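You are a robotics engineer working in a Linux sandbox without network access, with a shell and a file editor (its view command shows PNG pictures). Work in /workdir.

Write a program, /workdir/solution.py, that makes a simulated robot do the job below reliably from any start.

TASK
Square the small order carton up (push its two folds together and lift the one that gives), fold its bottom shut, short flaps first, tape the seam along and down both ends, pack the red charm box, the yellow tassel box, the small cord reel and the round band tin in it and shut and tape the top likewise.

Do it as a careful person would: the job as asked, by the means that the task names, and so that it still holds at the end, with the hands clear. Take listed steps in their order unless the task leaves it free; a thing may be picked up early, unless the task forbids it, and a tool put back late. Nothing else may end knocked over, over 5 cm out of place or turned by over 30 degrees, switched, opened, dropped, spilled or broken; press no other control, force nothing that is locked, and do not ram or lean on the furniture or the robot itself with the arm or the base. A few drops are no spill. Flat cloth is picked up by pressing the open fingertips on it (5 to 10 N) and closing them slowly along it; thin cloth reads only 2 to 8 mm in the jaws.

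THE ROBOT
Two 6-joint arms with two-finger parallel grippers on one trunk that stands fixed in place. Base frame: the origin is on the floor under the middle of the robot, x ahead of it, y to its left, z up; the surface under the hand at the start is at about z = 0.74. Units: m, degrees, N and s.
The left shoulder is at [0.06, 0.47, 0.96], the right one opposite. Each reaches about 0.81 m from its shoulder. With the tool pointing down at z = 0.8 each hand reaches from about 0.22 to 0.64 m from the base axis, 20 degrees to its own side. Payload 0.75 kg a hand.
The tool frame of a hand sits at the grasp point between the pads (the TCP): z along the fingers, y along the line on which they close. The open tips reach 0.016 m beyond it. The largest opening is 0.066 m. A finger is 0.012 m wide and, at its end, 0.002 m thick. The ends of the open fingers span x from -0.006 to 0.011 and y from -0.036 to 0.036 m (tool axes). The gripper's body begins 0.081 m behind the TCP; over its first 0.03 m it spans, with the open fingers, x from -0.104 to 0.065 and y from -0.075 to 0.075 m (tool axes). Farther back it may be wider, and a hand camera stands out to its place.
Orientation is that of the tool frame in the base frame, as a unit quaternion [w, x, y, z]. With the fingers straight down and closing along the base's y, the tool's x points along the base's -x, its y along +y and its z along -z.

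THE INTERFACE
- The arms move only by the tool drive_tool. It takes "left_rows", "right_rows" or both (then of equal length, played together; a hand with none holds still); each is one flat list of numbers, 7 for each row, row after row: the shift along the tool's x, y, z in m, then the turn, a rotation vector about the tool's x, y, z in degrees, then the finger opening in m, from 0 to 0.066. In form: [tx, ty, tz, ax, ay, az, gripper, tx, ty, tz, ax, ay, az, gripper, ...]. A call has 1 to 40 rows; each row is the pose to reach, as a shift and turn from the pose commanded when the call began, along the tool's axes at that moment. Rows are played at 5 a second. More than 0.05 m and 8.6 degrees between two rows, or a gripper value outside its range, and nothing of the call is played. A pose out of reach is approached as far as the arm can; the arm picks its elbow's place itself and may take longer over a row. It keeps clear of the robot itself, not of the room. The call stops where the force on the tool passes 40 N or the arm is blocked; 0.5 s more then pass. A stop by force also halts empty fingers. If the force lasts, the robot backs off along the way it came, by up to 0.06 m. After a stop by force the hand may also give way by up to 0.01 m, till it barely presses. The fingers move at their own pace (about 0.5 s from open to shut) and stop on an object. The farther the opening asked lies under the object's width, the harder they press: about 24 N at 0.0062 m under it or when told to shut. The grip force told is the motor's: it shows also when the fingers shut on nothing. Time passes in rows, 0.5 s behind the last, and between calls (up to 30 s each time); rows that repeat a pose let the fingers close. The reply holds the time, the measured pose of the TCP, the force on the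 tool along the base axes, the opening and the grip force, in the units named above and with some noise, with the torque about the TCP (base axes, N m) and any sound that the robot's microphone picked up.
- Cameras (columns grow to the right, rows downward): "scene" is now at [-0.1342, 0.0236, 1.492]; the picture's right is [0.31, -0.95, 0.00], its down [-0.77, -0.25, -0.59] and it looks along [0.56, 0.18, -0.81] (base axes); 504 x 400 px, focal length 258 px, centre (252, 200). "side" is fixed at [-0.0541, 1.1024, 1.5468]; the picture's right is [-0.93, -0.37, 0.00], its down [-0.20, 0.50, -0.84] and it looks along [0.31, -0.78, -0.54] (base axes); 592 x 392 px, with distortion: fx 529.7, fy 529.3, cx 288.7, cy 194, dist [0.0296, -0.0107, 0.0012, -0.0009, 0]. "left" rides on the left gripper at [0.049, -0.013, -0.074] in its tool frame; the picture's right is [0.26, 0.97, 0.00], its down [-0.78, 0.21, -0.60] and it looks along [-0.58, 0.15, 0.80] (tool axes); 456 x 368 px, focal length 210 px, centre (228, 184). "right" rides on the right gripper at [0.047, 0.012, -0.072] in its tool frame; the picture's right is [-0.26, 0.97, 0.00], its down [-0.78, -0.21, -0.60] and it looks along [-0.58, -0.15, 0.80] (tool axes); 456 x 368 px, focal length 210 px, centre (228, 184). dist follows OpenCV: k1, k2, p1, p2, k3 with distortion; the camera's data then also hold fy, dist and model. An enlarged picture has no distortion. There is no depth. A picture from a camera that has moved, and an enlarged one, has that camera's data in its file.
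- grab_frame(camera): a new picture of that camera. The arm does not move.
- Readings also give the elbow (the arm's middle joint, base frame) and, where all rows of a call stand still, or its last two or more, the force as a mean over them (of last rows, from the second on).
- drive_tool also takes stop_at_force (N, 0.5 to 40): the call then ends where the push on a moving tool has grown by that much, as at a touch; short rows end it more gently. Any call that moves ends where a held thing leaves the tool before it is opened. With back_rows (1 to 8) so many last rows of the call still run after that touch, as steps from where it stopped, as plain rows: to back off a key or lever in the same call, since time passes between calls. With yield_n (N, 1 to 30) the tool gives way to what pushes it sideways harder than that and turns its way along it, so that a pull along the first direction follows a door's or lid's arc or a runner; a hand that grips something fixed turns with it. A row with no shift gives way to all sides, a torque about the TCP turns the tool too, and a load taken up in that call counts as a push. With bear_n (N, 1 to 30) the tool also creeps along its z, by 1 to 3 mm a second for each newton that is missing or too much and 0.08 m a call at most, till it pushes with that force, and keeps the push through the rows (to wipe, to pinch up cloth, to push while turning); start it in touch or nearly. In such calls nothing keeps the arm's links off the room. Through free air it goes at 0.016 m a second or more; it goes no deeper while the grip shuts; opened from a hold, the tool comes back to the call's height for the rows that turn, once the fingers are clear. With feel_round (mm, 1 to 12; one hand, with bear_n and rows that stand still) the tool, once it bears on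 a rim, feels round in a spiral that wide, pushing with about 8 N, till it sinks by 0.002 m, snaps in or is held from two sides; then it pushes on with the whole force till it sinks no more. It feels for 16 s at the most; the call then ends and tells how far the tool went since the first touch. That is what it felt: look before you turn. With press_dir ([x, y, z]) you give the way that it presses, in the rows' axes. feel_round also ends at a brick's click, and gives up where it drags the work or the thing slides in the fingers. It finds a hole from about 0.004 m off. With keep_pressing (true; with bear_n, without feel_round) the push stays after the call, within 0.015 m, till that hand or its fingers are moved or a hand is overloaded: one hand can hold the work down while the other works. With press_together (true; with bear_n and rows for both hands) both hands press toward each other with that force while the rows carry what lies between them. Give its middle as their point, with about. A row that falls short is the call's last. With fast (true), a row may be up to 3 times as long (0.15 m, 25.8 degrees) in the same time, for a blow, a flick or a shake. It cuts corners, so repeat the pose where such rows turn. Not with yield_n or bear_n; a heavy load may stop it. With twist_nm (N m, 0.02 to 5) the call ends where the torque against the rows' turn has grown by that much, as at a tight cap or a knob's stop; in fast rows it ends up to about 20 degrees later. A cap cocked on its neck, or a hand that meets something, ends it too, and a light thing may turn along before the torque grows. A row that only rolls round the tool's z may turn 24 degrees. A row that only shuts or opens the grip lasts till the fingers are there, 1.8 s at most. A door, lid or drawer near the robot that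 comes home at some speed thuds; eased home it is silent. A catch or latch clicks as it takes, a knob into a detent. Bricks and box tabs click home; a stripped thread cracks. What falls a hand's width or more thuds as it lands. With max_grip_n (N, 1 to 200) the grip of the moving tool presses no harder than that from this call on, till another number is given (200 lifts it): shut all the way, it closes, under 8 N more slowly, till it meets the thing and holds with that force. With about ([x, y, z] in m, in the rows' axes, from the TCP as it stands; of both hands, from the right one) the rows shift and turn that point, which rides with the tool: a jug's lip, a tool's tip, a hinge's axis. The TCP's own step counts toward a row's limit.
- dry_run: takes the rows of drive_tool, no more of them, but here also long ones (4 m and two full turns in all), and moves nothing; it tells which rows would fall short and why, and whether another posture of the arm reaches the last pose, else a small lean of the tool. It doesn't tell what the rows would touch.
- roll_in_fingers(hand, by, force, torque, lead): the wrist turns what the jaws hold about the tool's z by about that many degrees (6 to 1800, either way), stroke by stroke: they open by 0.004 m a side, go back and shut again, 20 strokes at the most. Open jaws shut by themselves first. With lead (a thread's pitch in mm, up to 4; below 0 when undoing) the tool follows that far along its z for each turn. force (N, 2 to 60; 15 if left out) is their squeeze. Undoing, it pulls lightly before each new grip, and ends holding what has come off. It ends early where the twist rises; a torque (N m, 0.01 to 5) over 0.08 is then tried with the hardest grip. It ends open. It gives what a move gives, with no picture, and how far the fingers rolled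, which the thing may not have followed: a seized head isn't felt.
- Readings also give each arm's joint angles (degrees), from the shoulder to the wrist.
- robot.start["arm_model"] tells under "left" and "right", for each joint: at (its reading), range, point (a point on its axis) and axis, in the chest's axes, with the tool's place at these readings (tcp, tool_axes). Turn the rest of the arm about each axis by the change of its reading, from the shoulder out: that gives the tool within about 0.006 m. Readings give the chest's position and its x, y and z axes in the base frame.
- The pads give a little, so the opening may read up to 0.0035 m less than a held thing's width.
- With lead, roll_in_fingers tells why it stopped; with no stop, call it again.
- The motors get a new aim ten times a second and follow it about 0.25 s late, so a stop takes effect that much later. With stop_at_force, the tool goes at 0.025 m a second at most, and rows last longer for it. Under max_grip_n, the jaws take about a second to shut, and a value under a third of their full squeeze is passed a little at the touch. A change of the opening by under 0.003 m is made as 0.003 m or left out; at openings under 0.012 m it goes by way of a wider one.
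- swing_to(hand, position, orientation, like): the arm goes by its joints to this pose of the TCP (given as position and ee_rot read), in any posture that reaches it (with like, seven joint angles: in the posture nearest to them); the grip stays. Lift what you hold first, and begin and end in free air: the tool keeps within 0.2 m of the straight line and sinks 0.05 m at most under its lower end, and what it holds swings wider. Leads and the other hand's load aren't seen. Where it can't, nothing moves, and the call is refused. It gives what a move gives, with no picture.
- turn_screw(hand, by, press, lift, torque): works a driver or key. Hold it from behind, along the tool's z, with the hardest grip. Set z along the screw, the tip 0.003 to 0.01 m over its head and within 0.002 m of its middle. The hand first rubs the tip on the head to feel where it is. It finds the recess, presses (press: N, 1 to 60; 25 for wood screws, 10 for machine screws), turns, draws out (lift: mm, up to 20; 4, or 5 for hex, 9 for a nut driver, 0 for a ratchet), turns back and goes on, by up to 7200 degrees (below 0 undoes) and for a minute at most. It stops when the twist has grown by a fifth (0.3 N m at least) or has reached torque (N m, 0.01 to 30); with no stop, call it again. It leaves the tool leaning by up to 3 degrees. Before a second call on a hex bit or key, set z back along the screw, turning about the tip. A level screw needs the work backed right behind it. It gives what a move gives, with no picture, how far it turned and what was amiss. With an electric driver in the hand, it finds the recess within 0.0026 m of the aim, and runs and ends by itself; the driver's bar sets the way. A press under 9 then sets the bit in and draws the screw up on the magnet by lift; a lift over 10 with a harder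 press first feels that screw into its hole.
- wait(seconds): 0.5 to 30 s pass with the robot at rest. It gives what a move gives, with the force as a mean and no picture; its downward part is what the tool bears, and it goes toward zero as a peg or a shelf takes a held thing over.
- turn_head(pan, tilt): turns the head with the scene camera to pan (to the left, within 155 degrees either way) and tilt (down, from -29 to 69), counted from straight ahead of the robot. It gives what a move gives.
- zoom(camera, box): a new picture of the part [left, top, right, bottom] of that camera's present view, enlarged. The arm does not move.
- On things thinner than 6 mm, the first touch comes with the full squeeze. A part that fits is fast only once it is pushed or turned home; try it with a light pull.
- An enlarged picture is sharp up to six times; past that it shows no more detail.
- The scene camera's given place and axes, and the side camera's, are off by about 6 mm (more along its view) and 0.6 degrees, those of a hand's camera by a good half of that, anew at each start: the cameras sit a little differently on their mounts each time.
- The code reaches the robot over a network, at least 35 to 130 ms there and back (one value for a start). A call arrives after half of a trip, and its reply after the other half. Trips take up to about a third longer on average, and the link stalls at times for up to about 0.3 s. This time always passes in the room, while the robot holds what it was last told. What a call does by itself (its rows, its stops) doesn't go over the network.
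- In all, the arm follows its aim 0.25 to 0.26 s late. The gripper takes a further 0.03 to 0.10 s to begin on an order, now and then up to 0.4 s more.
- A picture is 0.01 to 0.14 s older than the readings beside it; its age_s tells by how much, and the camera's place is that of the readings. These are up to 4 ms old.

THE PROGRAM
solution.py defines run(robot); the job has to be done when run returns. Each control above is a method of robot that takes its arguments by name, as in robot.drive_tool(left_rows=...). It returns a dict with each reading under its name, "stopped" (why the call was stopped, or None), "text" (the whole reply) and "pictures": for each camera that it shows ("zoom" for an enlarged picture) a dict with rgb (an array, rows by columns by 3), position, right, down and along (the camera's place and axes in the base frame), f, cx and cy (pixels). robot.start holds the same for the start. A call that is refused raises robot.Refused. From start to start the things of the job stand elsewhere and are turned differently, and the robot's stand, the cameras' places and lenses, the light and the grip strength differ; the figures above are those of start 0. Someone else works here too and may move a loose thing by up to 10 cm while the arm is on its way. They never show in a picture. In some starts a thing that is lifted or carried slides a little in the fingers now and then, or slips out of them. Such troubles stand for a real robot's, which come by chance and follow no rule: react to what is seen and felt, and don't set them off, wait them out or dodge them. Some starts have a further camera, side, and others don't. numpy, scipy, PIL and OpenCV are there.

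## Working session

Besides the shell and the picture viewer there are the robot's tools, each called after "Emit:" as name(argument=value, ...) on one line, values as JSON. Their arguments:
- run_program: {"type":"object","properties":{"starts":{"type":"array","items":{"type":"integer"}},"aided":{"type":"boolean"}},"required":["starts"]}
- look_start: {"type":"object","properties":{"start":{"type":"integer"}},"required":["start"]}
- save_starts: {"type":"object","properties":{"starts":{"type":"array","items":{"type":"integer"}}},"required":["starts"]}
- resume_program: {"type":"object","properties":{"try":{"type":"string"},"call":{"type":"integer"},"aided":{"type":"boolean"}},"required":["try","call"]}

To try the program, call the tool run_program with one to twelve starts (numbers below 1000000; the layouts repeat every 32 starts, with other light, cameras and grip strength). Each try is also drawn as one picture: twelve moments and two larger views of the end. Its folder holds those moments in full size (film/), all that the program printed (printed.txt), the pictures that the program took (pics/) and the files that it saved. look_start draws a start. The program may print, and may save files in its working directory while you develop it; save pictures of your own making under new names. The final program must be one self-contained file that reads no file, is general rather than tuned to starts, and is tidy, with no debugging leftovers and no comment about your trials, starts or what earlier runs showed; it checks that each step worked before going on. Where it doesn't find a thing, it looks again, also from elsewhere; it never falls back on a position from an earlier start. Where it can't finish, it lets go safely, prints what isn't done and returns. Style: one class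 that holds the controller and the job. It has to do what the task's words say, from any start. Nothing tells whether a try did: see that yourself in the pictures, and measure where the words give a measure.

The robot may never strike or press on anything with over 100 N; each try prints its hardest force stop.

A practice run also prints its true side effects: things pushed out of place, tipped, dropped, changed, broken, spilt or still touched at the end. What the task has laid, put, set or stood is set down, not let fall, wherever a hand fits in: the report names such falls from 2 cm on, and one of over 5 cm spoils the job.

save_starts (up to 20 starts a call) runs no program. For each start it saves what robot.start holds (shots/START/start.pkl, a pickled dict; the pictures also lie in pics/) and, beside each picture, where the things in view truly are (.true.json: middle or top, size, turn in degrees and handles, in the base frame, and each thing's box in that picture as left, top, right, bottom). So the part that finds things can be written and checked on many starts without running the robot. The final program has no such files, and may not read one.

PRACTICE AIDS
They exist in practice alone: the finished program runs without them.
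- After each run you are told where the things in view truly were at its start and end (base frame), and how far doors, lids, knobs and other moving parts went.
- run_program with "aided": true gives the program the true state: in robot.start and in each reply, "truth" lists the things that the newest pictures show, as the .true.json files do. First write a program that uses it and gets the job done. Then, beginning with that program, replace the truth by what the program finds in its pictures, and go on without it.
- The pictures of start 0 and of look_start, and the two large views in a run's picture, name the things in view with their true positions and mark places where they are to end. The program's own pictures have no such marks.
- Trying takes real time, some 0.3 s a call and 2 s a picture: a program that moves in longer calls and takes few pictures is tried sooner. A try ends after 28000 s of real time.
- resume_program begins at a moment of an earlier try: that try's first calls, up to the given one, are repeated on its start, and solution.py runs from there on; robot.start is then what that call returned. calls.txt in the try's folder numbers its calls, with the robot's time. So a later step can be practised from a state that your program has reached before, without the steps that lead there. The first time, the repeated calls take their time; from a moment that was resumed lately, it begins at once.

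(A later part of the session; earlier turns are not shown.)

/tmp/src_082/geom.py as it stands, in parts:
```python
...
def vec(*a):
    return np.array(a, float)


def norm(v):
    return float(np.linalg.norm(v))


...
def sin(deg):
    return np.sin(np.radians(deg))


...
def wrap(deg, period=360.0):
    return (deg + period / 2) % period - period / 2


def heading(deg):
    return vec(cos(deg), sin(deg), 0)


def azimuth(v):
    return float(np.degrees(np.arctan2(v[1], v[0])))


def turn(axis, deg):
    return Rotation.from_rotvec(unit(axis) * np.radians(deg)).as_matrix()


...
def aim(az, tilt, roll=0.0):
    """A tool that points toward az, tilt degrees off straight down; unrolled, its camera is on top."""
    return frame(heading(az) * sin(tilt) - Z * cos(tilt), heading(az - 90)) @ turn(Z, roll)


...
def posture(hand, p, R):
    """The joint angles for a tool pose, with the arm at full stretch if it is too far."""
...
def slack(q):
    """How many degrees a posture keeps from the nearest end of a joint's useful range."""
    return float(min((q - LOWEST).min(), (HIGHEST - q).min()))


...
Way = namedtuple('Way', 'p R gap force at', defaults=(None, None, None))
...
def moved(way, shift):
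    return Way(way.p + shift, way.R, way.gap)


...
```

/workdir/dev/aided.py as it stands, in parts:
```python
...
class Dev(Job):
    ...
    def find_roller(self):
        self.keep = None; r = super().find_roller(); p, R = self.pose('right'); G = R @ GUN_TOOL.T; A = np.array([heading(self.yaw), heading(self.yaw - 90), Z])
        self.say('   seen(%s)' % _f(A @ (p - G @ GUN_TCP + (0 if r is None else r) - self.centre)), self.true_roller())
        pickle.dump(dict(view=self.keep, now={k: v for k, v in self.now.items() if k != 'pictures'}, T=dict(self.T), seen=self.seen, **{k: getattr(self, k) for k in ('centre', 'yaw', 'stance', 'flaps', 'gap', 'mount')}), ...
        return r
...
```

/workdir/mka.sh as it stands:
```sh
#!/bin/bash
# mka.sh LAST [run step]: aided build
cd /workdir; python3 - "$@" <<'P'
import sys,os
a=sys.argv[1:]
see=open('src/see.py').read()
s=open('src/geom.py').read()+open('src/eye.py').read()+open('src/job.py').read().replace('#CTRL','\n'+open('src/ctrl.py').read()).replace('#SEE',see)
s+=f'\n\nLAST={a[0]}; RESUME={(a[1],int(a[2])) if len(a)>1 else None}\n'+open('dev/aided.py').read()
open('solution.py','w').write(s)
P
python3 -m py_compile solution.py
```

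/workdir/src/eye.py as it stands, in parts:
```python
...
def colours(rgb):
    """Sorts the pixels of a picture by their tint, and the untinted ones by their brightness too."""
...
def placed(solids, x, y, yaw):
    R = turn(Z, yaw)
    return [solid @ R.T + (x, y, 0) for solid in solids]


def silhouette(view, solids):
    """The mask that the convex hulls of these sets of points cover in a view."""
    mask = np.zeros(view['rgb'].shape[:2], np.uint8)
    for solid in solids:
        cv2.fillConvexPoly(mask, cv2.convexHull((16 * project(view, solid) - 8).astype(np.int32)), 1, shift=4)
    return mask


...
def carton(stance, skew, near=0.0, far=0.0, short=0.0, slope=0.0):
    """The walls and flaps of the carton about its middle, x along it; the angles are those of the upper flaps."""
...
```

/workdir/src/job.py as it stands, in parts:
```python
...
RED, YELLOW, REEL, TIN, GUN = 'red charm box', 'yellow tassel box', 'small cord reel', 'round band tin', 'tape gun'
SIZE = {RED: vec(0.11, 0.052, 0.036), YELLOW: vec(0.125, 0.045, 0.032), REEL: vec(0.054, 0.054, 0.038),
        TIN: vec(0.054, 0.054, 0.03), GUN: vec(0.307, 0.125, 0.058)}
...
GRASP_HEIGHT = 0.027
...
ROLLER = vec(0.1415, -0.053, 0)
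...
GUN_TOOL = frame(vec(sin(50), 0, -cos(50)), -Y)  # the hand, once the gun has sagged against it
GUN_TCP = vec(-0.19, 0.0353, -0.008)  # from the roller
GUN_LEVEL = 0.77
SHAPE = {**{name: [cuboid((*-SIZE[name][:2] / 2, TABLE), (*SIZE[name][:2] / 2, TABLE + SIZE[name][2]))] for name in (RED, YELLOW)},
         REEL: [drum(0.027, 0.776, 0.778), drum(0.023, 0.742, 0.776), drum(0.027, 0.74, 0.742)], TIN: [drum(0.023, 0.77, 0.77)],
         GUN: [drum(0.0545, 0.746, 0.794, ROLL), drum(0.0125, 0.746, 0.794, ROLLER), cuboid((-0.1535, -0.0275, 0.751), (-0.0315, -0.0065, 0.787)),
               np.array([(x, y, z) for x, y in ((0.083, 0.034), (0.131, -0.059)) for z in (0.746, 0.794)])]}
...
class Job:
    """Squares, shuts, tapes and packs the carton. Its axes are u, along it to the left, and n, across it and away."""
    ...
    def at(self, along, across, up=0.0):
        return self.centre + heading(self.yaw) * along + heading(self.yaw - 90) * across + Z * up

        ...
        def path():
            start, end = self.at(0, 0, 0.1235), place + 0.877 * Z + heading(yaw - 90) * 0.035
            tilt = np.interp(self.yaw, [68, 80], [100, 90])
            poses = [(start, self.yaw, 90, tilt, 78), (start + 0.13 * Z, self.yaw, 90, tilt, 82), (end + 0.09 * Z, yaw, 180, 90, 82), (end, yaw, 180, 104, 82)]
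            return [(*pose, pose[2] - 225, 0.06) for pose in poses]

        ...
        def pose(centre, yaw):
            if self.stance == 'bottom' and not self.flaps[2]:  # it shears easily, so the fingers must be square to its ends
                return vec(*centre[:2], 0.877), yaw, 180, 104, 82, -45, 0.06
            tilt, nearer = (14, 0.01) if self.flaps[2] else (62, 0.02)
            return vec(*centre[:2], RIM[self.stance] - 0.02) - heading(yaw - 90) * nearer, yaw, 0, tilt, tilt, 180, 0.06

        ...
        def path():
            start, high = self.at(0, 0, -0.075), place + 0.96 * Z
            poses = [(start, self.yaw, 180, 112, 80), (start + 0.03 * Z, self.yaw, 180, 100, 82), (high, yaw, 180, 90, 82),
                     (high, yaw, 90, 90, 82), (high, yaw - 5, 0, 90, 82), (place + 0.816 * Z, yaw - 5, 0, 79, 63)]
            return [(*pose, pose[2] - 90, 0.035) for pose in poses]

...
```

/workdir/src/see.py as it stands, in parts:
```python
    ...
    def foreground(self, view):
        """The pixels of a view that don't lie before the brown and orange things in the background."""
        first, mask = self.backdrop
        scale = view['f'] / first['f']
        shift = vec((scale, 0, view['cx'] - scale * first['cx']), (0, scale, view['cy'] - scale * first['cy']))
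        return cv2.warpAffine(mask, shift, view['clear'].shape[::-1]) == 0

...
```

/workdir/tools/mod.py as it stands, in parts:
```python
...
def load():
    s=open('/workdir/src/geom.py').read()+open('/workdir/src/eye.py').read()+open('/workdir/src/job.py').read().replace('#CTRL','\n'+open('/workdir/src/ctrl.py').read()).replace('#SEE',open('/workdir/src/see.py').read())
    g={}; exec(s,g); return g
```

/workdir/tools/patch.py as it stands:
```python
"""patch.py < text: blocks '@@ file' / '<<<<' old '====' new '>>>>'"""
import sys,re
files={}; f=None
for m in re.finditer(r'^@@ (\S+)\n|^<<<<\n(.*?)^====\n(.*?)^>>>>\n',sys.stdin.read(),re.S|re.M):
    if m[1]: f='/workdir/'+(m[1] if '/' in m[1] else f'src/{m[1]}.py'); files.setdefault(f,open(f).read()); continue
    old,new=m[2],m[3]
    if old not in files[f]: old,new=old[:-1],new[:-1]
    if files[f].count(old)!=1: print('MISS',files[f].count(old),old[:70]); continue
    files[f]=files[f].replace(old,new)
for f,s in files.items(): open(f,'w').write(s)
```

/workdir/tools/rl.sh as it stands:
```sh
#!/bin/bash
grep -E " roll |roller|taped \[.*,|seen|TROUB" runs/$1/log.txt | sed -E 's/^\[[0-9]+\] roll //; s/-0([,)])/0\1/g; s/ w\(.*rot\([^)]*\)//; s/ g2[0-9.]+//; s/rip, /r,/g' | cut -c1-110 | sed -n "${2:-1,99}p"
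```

```bash
cd /workdir && grep -E " roll " runs/086_start2/log.txt | sed -E 's/^\[[0-9]+\] roll ([-0-9,]+) .*( g2[0-9.]+).*( w\(.*rot\([^)]*\)).*/\1\2\3/' | tr '\n' ';'; echo; for s in 2 23 17 6 31 1; do for st in 7 17; do echo -n "$s/$st: "; awk -v s="$st" '$0 ~ "^## "s" "{p=1} p' runs/084_start$s/log.txt | grep -E " roll " | sed -n "4,7p" | sed -E 's/.*read\([-0-9]+,([-0-9]+),.*F\([-0-9]+,([-0-9]+),([-0-9]+)\).*gun\([-0-9]+,[-0-9]+,([-0-9]+)\) t([0-9]+)\/([0-9]+).*/n\1 F\2,\3 w\4 t\5\/\6/' | tr '\n' '|'; echo; done; done
```

```text
-134,-60 g22.0 w(0,-6) rot(-1,6,3);-127,-12 g23.0 w(1,-6) rot(1,6,6);-106,36 g21.8 w(3,-4) rot(3,5,1);-106,8 g21.8 w(5,-6) rot(5,5,0);-25,8 g21.8 w(-0,-5) rot(-1,3,-1);132,8 g21.8 w(-1,4) rot(-1,-4,-3);155,-15 g21.8 w(3,3) rot(-2,-6,-2);150,-30 g21.8 w(4,5) rot(-2,-5,-2);134,-30 g23.2 w(5,3) rot(-2,-6,-8);135,-65 g23.2 w(6,2) rot(-1,-7,-8);155,25 g22.6 w(-1,4) rot(-3,-2,-8);130,100 g22.4 w(-3,2) rot(-3,-0,-7);
2/7: n2 F1,-2 w-8 t96/91|n9 F4,4 w-7 t97/92|n4 F-1,-4 w-4 t92/90|n17 F1,-3 w-4 t90/92|
2/17: n5 F0,0 w-5 t95/91|n11 F2,4 w-4 t95/92|n3 F-2,-4 w1 t87/90|n17 F-0,-2 w3 t87/91|
23/7: n2 F0,-2 w-2 t93/90|n10 F3,5 w-1 t92/92|n5 F-1,-4 w3 t87/90|n13 F1,-2 w2 t87/91|
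23/17: n3 F0,-2 w-3 t93/90|n11 F3,4 w-1 t92/92|n-2 F-3,-5 w1 t87/89|n15 F1,-2 w3 t88/92|
17/7: n5 F-1,1 w-11 t96/91|n10 F2,4 w-11 t97/92|n5 F-0,-4 w-13 t95/90|n15 F0,-4 w-13 t98/91|
17/17: n5 F-1,0 w-8 t96/91|n11 F3,4 w-10 t97/92|n-5 F-2,-4 w-12 t96/90|n10 F0,-4 w-11 t98/92|
6/7: n2 F-0,-2 w-8 t95/91|n8 F2,3 w-8 t95/92|n8 F-1,-3 w-9 t94/91|n12 F-0,-4 w-9 t92/91|
6/17: n7 F-1,4 w-8 t95/92|n12 F1,4 w-9 t96/92|n5 F-2,-5 w-9 t93/90|n19 F0,-3 w-8 t93/91|
31/7: n5 F-0,1 w-8 t92/91|n8 F2,5 w-6 t92/92|n15 F-2,6 w-7 t91/92|n8 F0,-4 w-7 t91/90|
31/17: n4 F-2,1 w-4 t91/91|n10 F2,4 w-3 t90/92|n20 F-2,6 w-5 t92/93|n12 F-1,-3 w-6 t93/92|
1/7: n7 F0,5 w-4 t91/92|n8 F3,4 w-5 t91/92|n14 F-0,6 w-4 t89/92|n6 F-0,-2 w-3 t89/90|
1/17: n8 F-1,4 w-4 t91/92|n12 F2,4 w-3 t91/92|n11 F0,-3 w-5 t89/91|n11 F0,-3 w-4 t90/91|
```

```bash
cd /workdir && cat > tools/rollfit.py <<'E'
import sys,glob,pickle; sys.path.insert(0,'tools'); import mod; globals().update(mod.load())
def setup(f):
    d=pickle.load(open(f,'rb')); j=Job.__new__(Job); j.__dict__.update(d)
    j.backdrop=pickle.load(open(f.rsplit('/',1)[0]+'/'+sorted(x for x in __import__('os').listdir(f.rsplit('/',1)[0]) if x.startswith('st'))[-1],'rb'))['backdrop']
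    v={**d['view'],**colours(d['view']['rgb'])}; j.look=lambda *a:v; j.note=lambda *a:setattr(j,'last',a)
    t=d['seen'].get('red tape gun'); p,R=j.pose('right'); G=R@GUN_TOOL.T; true=None
    if t:
        c=vec(*t['centre']); hd=vec(*t['handles'][0])-c
        def off(x):
            Q=Rotation.from_rotvec(x,degrees=True).as_matrix()@G
            return [*(Q@(-.0925,-.0175,0)-hd)*1000,np.degrees(np.arccos(Q[2,2]))-t['tilt'],wrap(azimuth(Q[:,0])-t['yaw'])*norm(Q[:2,0]),*(x*.02)]
        Q=Rotation.from_rotvec(least_squares(off,np.zeros(3)).x,degrees=True).as_matrix()@G; true=c+Q@ROLLER,Q
    return j,v,true,p-G@GUN_TCP,G
if __name__=='__main__':
    out=[]
    for f in sys.argv[1:]:
        j,v,true,r,G=setup(f); img=v['rgb'].copy(); img[~v['clear']]=img[~v['clear']]//2+(0,0,60)
        s=j.find_roller(); x=j.last[2]
        for (c,Q),col in (((r+s,G@Rotation.from_rotvec(x,degrees=True).as_matrix()),(0,255,255)),(true,(0,255,0))):
            for solid in SHAPE[GUN]:
                m=silhouette(v,[(solid-ROLLER-GUN_LEVEL*Z)@Q.T+c]); cv2.drawContours(img,cv2.findContours(m,cv2.RETR_LIST,cv2.CHAIN_APPROX_NONE)[0],-1,col,1)
        out.append(img)
    cv2.imwrite('view/a.png',np.hstack(out)[...,::-1])
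E
python3 tools/rollfit.py runs/086_start2/roller*.pkl && echo ok
```

```text
ok
```

View /workdir/view/a.png

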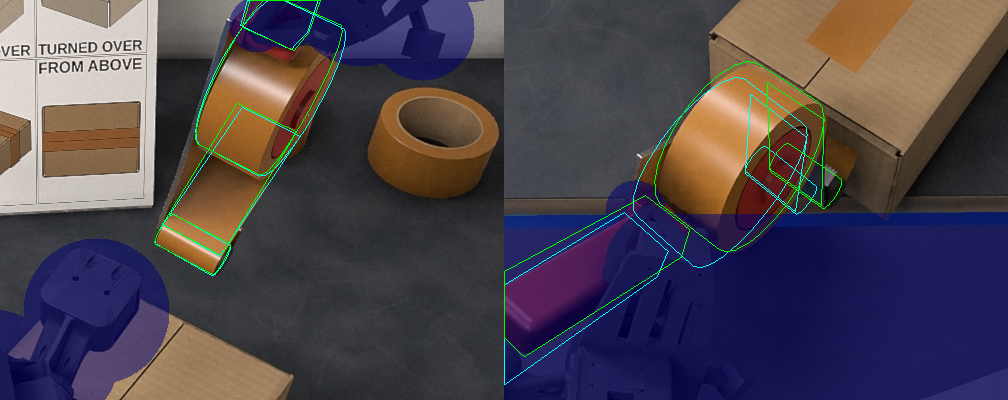

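```bash
cd /workdir && python3 tools/patch.py <<'P'
@@ see
<<<<
        own = binary_fill_holes(~view['grey'] & ~view['blue'])
        box = silhouette(view, placed(carton(self.stance, 90, *self.flaps), *self.centre[:2], self.yaw))
        evidence = (own & self.foreground(view) & (cv2.dilate(box, np.ones((9, 9))) == 0)) - 1.0 * (view['clear'] & ~own & ~view['white'])
====
        box = cv2.dilate(silhouette(view, placed(carton(self.stance, 90, *self.flaps), *self.centre[:2], self.yaw)), np.ones((15, 15))) > 0
        own = binary_fill_holes(~view['grey'] & ~view['blue'] & ~(view['kraft'] & box))
        evidence = (own & (self.foreground(view) | box | view['red'])) - 1.0 * (view['clear'] & ~own & ~view['white'])
>>>>
<<<<
np.uint8(~view['grey'] & (own == 0))
====
np.uint8(~view['grey'] & ~view['blue'] & (own == 0))
>>>>
P
cat >> tools/rollfit.py <<'E'
    for f in sys.argv[1:]:
        j,v,true,r,G=setup(f); s=j.find_roller(); A=np.array([heading(j.yaw),heading(j.yaw-90),Z]); print(np.round(A@(r+s-true[0])*1000),np.round(j.last[2]),round(j.last[3],2))
E
python3 tools/rollfit.py runs/086_start2/roller*.pkl
```

```text
[-1. -0. -2.] [ 2.  4. -0.] 0.11
[-2.  7.  9.] [ 3. -4.  2.] 0.15
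```

```bash
cd /workdir && python3 tools/patch.py <<'P'
@@ job
<<<<
        G = np.column_stack([nose, np.cross(side, nose), side])
====
        cant = np.degrees((self.gun_tcp - GUN_TCP)[2] / GUN_TCP[0])  # a roller that bears on its edge twists the gun in the grip
        G = np.column_stack([nose, np.cross(side, nose), side]) @ turn(Y, np.interp(lean, [9, 54], [cant, 0]))
>>>>
P
./mka.sh 99 084_start2 17
```

```text
(no output)
```

Emit:
resume_program(try="084_start2", call=492, aided=true)

```text
start 2: the program ran to its end; ended at 998 s after 88 calls; force stops 0; side effects: none; picture: runs/087_start2/film.png
truly, at the start (base frame, m): small order carton middle [0.464, 0.158, 0.742], turned -92.0 degrees; red charm box middle [0.38, 0.356, 0.758], turned -53.0 degrees; small order carton inside top [0.419, 0.16, 0.828], turned -92.0 degrees; yellow tassel box middle [0.57, 0.349, 0.756], turned 171.0 degrees; small cord reel middle [0.293, -0.185, 0.759], turned -68.0 degrees; round band tin middle [0.53, -0.217, 0.755], turned -103.0 degrees; small order carton back bottom flap middle [0.366, -0.009, 0.752], turned to 0.0 degrees (shut 90.0, open 0.0); small order carton left bottom flap middle [0.375, 0.196, 0.749], turned to 0.0 degrees (shut 90.0, open 0.0); small order carton left wall middle [0.465, 0.194, 0.749], turned to 2.0 degrees (shut 90.0, open 0.0); small order carton back wall middle [0.459, -0.011, 0.752], turned to 178.0 degrees (shut 90.0, open 0.0); small order carton front bottom flap middle [0.37, 0.161, 0.742], turned to 0.0 degrees (shut 90.0, open 0.0); small order carton left top flap middle [0.555, 0.191, 0.749], turned to 0.0 degrees (shut 90.0, open 0.0); small order carton front top flap middle [0.558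, 0.156, 0.742], turned to 0.0 degrees (shut 90.0, open 0.0); white yarn cone middle [0.707, 0.55, 0.807], turned 90.0 degrees; small order carton back top flap middle [0.553, -0.014, 0.752], turned to 0.0 degrees (shut 90.0, open 0.0)
truly, at the end (base frame, m): small order carton middle [0.428, -0.055, 0.792], turned -37.0 degrees; small cord reel middle [0.352, -0.147, 0.8], turned -15.0 degrees; small order carton back top flap middle [0.348, -0.158, 0.843], turned to 90.2 degrees (shut 90.0, open 0.0); small order carton right top flap middle [0.438, -0.171, 0.835], turned to 95.7 degrees (shut 90.0, open 0.0); small order carton back wall middle [0.321, -0.192, 0.792], turned to 89.6 degrees (shut 90.0, open 0.0); small order carton right wall middle [0.471, -0.198, 0.792], turned to 90.4 degrees (shut 90.0, open 0.0); red tape gun middle [0.521, -0.37, 0.769], turned -2.0 degrees; small order carton front top flap middle [0.402, -0.09, 0.843], turned to 90.3 degrees (shut 90.0, open 0.0); small order carton left top flap middle [0.312, -0.076, 0.839], turned to 90.0 degrees (shut 90.0, open 0.0)
truly, parts that move: small order carton back bottom flap turns from 90 (shut) to 0 (open) degrees: 0 at the start, 0 to 0 on the way, 0 at the end; small order carton left bottom flap turns from 90 (shut) to 0 (open) degrees: 0 at the start, 0 to 89.7 on the way, 89.7 at the end; small order carton left wall turns from 90 (shut) to 0 (open) degrees: 2 at the start, 2 to 90.4 on the way, 90.4 at the end; small order carton back wall turns from 90 (shut) to 0 (open) degrees: 178 at the start, 89.6 to 178 on the way, 89.6 at the end; small order carton front bottom flap turns from 90 (shut) to 0 (open) degrees: 0 at the start, 0 to 0 on the way, 0 at the end; small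 order carton left top flap turns from 90 (shut) to 0 (open) degrees: 0 at the start, 0 to 90.1 on the way, 90 at the end; small order carton front top flap turns from 90 (shut) to 0 (open) degrees: 0 at the start, 0 to 90.3 on the way, 90.3 at the end; small order carton back top flap turns from 90 (shut) to 0 (open) degrees: 0 at the start, 0 to 90.3 on the way, 90.2 at the end
```

```bash
cd /workdir && sed -i 's| s/ w\\(.\*rot\\(\[^)\]\*\\)//;| s/ w\\(([^)]*)\\) rot.[^)]*./ w\\1/;|' tools/rl.sh; sed -i -E 's|s/ w\\\(\.\*rot\\\(\[\^\)\]\*\\\)//|s/ rot\\([^)]*\\)//|' tools/rl.sh; tools/rl.sh 087_start2
```

```text
   roller [-6,0,-16] [2,4,-0] 0.11
   seen(-147,17,45) TRUE(-140,14,48) lean4 w3,-5
-134,-60 read(-128,0,-57) F(-2,-3,-4) TRUE(-131,0,-59) lean-33 w0,-2 rip
-128,-12 read(-123,2,-14) F(-6,0,-6) TRUE(-133,1,-22) lean-30 w0,-2 r,snap, rip
-106,36 read(-109,-1,32) F(-2,3,-3) TRUE(-102,-7,32) lean3 w0,1 rip
-106,8 read(-103,5,15) F(0,-1,-3) TRUE(-99,0,15) lean1 w0,-1
-25,8 read(-27,13,12) F(-2,2,5) TRUE(-15,-1,14) lean-1 w-2,0 r,r,rip
132,8 read(131,3,-2) F(-2,-2,-4) TRUE(152,-19,-6) lean8 w-1,5 r,r,rip
155,-15 read(154,20,-3) F(-3,-2,-4) TRUE(159,-9,-22) lean61 w0,1
   roller [-4,-7,3] [2,-1,1] 0.13
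   seen(158,-11,-22) TRUE(164,-20,-32) lean60 w1,3
150,-30 read(146,18,-23) F(-3,-2,-3) TRUE(153,-11,-41) lean60 w1,4
134,-30 read(126,18,-23) F(4,-3,-4) TRUE(139,-10,-48) lean57 w2,2 rip
128,-65 read(121,20,-54) F(7,-1,-2) TRUE(138,-7,-85) lean55 w1,2 snap, r,snap, r,snap, ri
155,25 read(155,14,26) F(2,1,-5) TRUE(178,-8,1) lean42 w-3,4 snap
130,100 read(133,11,102) F(1,0,-6) TRUE(167,-6,91) lean17 w-4,4
   taped [47,47,45,46,45,44,43,41,38,33,50,50,50]
   taped [53,50]
```

```bash
cd /workdir; awk '/^## 2/{p=1} /^## 3/{p=0} p' runs/084_start31/log.txt | grep -vE "thing|gripped|\] at " | sed -E 's/-0([,)])/0\1/g; s/ g[0-9]+//g' | cut -c1-135 | head -42; echo; awk '/^## 2/{p=1} /^## 3/{p=0} p' runs/084_start17/log.txt | grep -vE "thing|gripped|\] at " | sed -E 's/-0([,)])/0\1/g; s/ g[0-9]+//g' | cut -c1-135 | head -14
```

```text
## 2 square the carton @80
[83]   carton 1% E(0,-1,0) wall2 | [4, 0, 0]
[86|100] touch 0.743: L e(0,0,0) F(-2,1,8) R e(0,1,0) F(-1,0,1) | wall2
[88|103] touch 0.742: L e(0,0,0) F(-2,1,7) R e(0,0,0) F(2,1,2) | wall2
[90|107] folds 0.225 -0.185 [0.743,0.742]: L e(-1,-1,0) F(0,10,10) R e(0,-1,-1) F(-1,-14,4) | wall2
[92|111] opened 25 0.0: L e(-1,-2,0) F(3,9,5) R e(2,-12,-7) F(1,-15,0) | wall2
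[93]   carton 2% E(4,-5,-1) wall2 | [4, 0, 0]
[95|113] opened 1 0.0: L e(-1,-2,0) F(2,20,5) R e(-2,-1,-2) F(2,-17,1) | wall2
!TROUBLE the fold did not give
[99]   carton 1% E(0,-3,0)  | [4, 0, 0]
[100]   carton 1% E(0,-2,0)  | [4, 0, 0]
[107]   carton 1% E(0,0,0) wall2 | [4, 0, 0]
[112|138] touch 0.747: L e(0,0,0) F(0,-2,4) R e(-1,-1,0) F(1,0,0) | wall2
[114|142] touch 0.742: L e(0,0,0) F(-1,-1,3) R e(0,0,0) F(2,1,2) | wall2
[116|146] folds 0.222 -0.186 [0.747,0.742]: L e(8,0,2) F(0,11,8) R e(2,-2,1) F(0,-15,5) | wall2
[118|149] opened 25 0.0: L e(-4,-29,10) F(-8,4,21) R e(-7,4,-10) F(1,-11,-4) | wall2
[119]   carton 2% E(-3,-6,-1) wall2 | [4, 0, 0]
[121|152] opened 1 0.0: L e(-5,-32,6) F(-1,5,6) R e(-11,21,0) F(1,-6,0) | wall2
!TROUBLE a fingertip slipped off its fold
[125]   carton 1% E(1,-1,-1)  | [4, 0, 0]
[126]   carton 1% E(0,-1,-1)  | [4, 0, 0]
[129|162] aside charm [0.373,0.299,0.758] [0.333,0.33,0.758]: item-tcp(-31,-100,367) t0
!TROUBLE the red charm box is not in the hand
[144]   carton 1% E(0,-1,-1)  | [4, 0, 0]
[145]   carton 1% E(0,-1,-1)  | [4, 0, 0]
[152]   carton 1% E(0,-1,-1) wall2 | [4, 0, 0]
   STOP 153 in row 6 (left hand): limit at 44 N  l2,-1,18 F-2,1,6
!TROUBLE stopped in row 6 (left hand): the force on the tool passed its limit at 44 N (the readings
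[157]   carton 1% E(0,-1,-1)  | [4, 0, 0]
[158]   carton 1% E(0,-1,-1)  | [4, 0, 0]
[161|201] aside charm [0.389,0.314,0.758] [0.363,0.35,0.758]: item-tcp(-58,-85,369) t0
[187]   carton 1% E(0,-1,-1) wall2 | [4, 0, 0]
[191|241] touch 0.744: L e(0,0,0) F(-3,2,10) R e(-1,-1,-2) F(0,0,1) | wall2
[193|244] touch 0.741: L e(0,0,0) F(0,0,7) R e(0,0,0) F(2,1,2) | wall2
[195|248] folds 0.223 -0.188 [0.744,0.741]: L e(1,-1,0) F(-2,13,8) R e(-1,-3,-3) F(-4,-17,10) | wall2
[197|252] opened 25 0.0: L e(4,-4,1) F(-3,14,11) R e(-5,-3,-9) F(-3,-14,2) | wall25
[198]   carton 2% E(2,-2,-1) wall25 d(98,9) yaw89 z742 t0 | [27, 0, 0]
[200|255] opened 56 0.0: L e(-1,-2,-6) F(2,4,-4) R e(-5,1,-4) F(-2,-6,2) | wall58 pitch4 d(73,-1) yaw89 z743 t0
[202|258] opened 70 -0.535: L e(4,4,-5) F(-1,6,4) R e(-4,2,-5) F(3,0,0) | wall69 d(-45,-12) yaw87 z742 t0
[204|260] opened 85 -0.282: L e(2,3,-7) F(2,5,2) R e(0,0,-1) F(-1,-4,3) | wall88 d(-51,-12) yaw87 z742 t0
[206|261] opened 85 0.252: L e(2,3,-7) F(1,4,1) R e(0,1,-1) F(-1,-4,4) | wall88 d(-51,-13) yaw87 z742 t0
[208|262] opened 85 0.702: L e(1,3,-7) F(1,4,1) R e(-1,2,-1) F(-2,-3,2) | wall89 d(-52,-13) yaw87 z742 t0

## 2 square the carton @56
[59]   carton 1% E(0,-2,0) wall2 | [4, 0, 0]
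[64|76] touch 0.742: L e(0,0,0) F(-4,2,6) R e(0,0,-1) F(0,0,0) | wall2
[66|79] touch 0.74: L e(0,0,0) F(-3,1,4) R e(0,0,0) F(2,0,4) | wall2
[68|83] folds 0.229 -0.194 [0.742,0.74]: L e(5,5,0) F(7,13,9) R e(-1,-8,-4) F(-8,-17,3) | wall2
[70|86] opened 25 0.0: L e(4,3,0) F(0,16,7) R e(-3,-7,-5) F(-7,-15,-1) | wall2
[71]   carton 2% E(3,-3,0) wall2 | [4, 0, 0]
[73|89] opened 1 0.0: L e(4,3,0) F(1,15,5) R e(-2,6,1) F(-6,-16,3) | wall5
!TROUBLE the fold did not give
[77]   carton 1% E(0,-2,0)  | [4, 0, 0]
[78]   carton 1% E(0,-2,0)  | [4, 0, 0]
[80|100] aside tassel [0.554,0.245,0.756] [0.52,0.29,0.756]: item-tcp(-224,-156,366) t0
[108]   carton 1% E(0,-1,0) wall2 | [4, 0, 0]
[112|145] touch 0.743: L e(0,0,0) F(0,1,7) R e(-1,1,-1) F(0,0,2) | wall2
```

```bash
cd /workdir && for s in 1 31 2 6 17 23; do echo -n "$s: "; awk '/^## 16/{p=1} /^## 17/{p=0} p' runs/084_start$s/log.txt | grep -E "far down" | sed -E 's/-0([,)])/0\1/g; s/ g[0-9]+//g; s/.*far down ://; s/ z792 t90//' | cut -c1-135; done; echo; awk '/^## 12/{p=1} /^## 13/{p=0} p' runs/084_start1/log.txt | sed -E 's/-0([,)])/0\1/g; s/ g[0-9]+//g' | grep -vE "thing .* [0-9]% " | cut -c1-135 | head -16; awk '/^## 10/{p=1} /^## 11/{p=0} p' runs/084_start2/log.txt | cut -c1-120 | head -9
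```

```text
1:  L e(68,46,4) F(2,18,17) R e(0,-1,0) F(-2,-4,2) | wall88 F4 N50 L86 R97 d(0,3) yaw141
 L e(11,7,6) F(-3,8,16) R e(0,-1,-1) F(0,-1,1) | wall89 F90 N52 L90 R97 d(2,4) yaw146
31:  L e(56,41,-3) F(1,15,10) R e(0,-1,1) F(-2,-4,0) | wall88 F1 N50 L86 R98 d(4,-1) yaw139
 L e(13,11,0) F(-4,11,12) R e(2,2,0) F(-1,0,1) | wall89 F90 N51 L90 R98 d(-1,2) yaw144
2:  L e(8,3,-1) F(-4,6,8) R e(2,1,2) F(0,-1,1) | wall90 F90 N52 L90 R96 d(-3,5) yaw140
6:  L e(19,11,0) F(2,3,11) R e(0,-1,1) F(-2,-2,0) | wall89 F90 N49 L90 R97 d(2,4) yaw139
17:  L e(18,14,-2) F(-3,8,10) R e(-1,0,0) F(-4,-5,4) | wall89 F90 N48 L90 R97 d(1,7) yaw140
23:  L e(10,8,8) F(-6,13,18) R e(-1,-3,-3) F(-2,-5,2) | wall91 F90 N52 L90 R94 d(-1,-1) yaw145

## 12 pack the round band tin @403
[416|688] at band: R e(3,1,1) F(-1,-1,2) item-tcp(4,2,13) t0
[419|692] gripped band: R e(2,1,1) F(-3,-1,3) item-tcp(3,2,12) t0
[421]   carton 3% E(-4,-3,0) wall88 L0 R0 d(4,3) yaw92 z792 t90 | [89, -44, -1]
!TROUBLE the right hand cannot reach its place
   route -4,-4,118,6,51,-21 6,0,110,2,54,-8 -4,7,127,9,30,-25
   STOP 423 in row 7 (right hand): the held thing left the tool r-2,1,-2 F0,-1,1
!TROUBLE the round band tin is not in the hand
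[426]   carton 2% E(-4,-3,0) wall88 L0 R0 d(4,3) yaw92 z792 t90 | [89, -44, 0]
   taped [0]
[438|716] at band: R e(2,0,3) F(-2,1,2) item-tcp(5,5,14) t0
[441|720] gripped band: R e(2,-1,3) F(-4,0,3) item-tcp(6,6,14) t0
[443]   carton 2% E(-4,-4,0) wall88 L0 R0 d(4,3) yaw92 z792 t90 | [89, -44, -1]
   route 6,3,140,-61,24,96 13,-14,122,-30,53,63 59,36,54,8,57,-40
[449|734] placed band: R e(0,1,6) F(1,1,0) item-tcp(6,4,22) t16
   taped [68]
## 10 pack the yellow tassel box @325
[327]   thing tas 2% E(-5,-2,-0)
[329]   thing tas 2% E(-1,-1,-2)
[331]   thing tas 2% E(-22,-36,-2)
!TROUBLE a finger landed on the yellow tassel box
[336]   carton 2% E(1,-6,-1) wall90 L-0 R0 d(-1,6) yaw97 z792 t90 | [90, -43, -2]
   taped [0]
[338]   thing tas 1% E(1,2,1)
[340]   thing tas 1% E(-2,0,-1)
```

```bash
cd /workdir && python3 tools/patch.py <<'P'
@@ job
<<<<
    def attempt(self, step, tries=5):
        """Does a step; where it fails, the hands let go and it begins anew."""
        for self.failures in range(tries):
====
    def attempt(self, step):
        """Does a step; where it fails, the hands let go and it begins anew, a little differently each time."""
        for left, self.failures in zip(range(7, -1, -1), (0, 1, 2, 3, 4, 1, 2, 3)):
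>>>>
<<<<
                if self.failures == tries - 1:
====
                if not left:
>>>>
<<<<
vec(0.04, reach, 1)) for side, reach in ((1, 0.045), (-1, 0.03))]
====
vec(*room, 1)) for side, room in ((1, (0.047, 0.045)), (-1, (0.04, 0.03)))]
>>>>
<<<<
        R = turn(heading(self.yaw), -lean) @ aim(self.yaw + 180 * (hand == 'left'), -np.degrees(np.arctan2(taken[2, 0], -taken[2, 2])), 180)
        way = Way(self.at(along, across, -0.0955 + base + GRASP_HEIGHT + SIZE[name][1] / 2 * sin(abs(lean))) - R @ self.miss[hand] * (0.6, 0.6, 0), R)
        above = moved(way, 0.19 * Z - 0.015 * heading(self.yaw - 90))
====
        for more in (0, 4, 8, 12, 16):  # a stretched arm has to slant the hand
            R = turn(heading(self.yaw), -lean) @ aim(self.yaw + 180 * (hand == 'left'), more - np.degrees(np.arctan2(taken[2, 0], -taken[2, 2])), 180)
            way = Way(self.at(along, across, -0.0955 + base + GRASP_HEIGHT + SIZE[name][1] / 2 * sin(abs(lean))) - R @ self.miss[hand] * (0.6, 0.6, 0), R)
            above = moved(way, 0.19 * Z - 0.015 * heading(self.yaw - 90))
            if min(slack(posture(hand, w.p, R)) for w in (way, above)) > -1:
                break
>>>>
<<<<
(-0.03, -0.008, -0.065))
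====
(-0.03, -0.006, -0.062))
>>>>
@@ dev/aided.py
<<<<
MAXTR = 0;
====
MAXTR = 4;
>>>>
P
sed -i 's/^        if tag == .lean.: return self.say.*/        if tag == "lean": return self.say("   lean", *a)/' dev/aided.py; ./mka.sh 99
```

```text
(no output)
```

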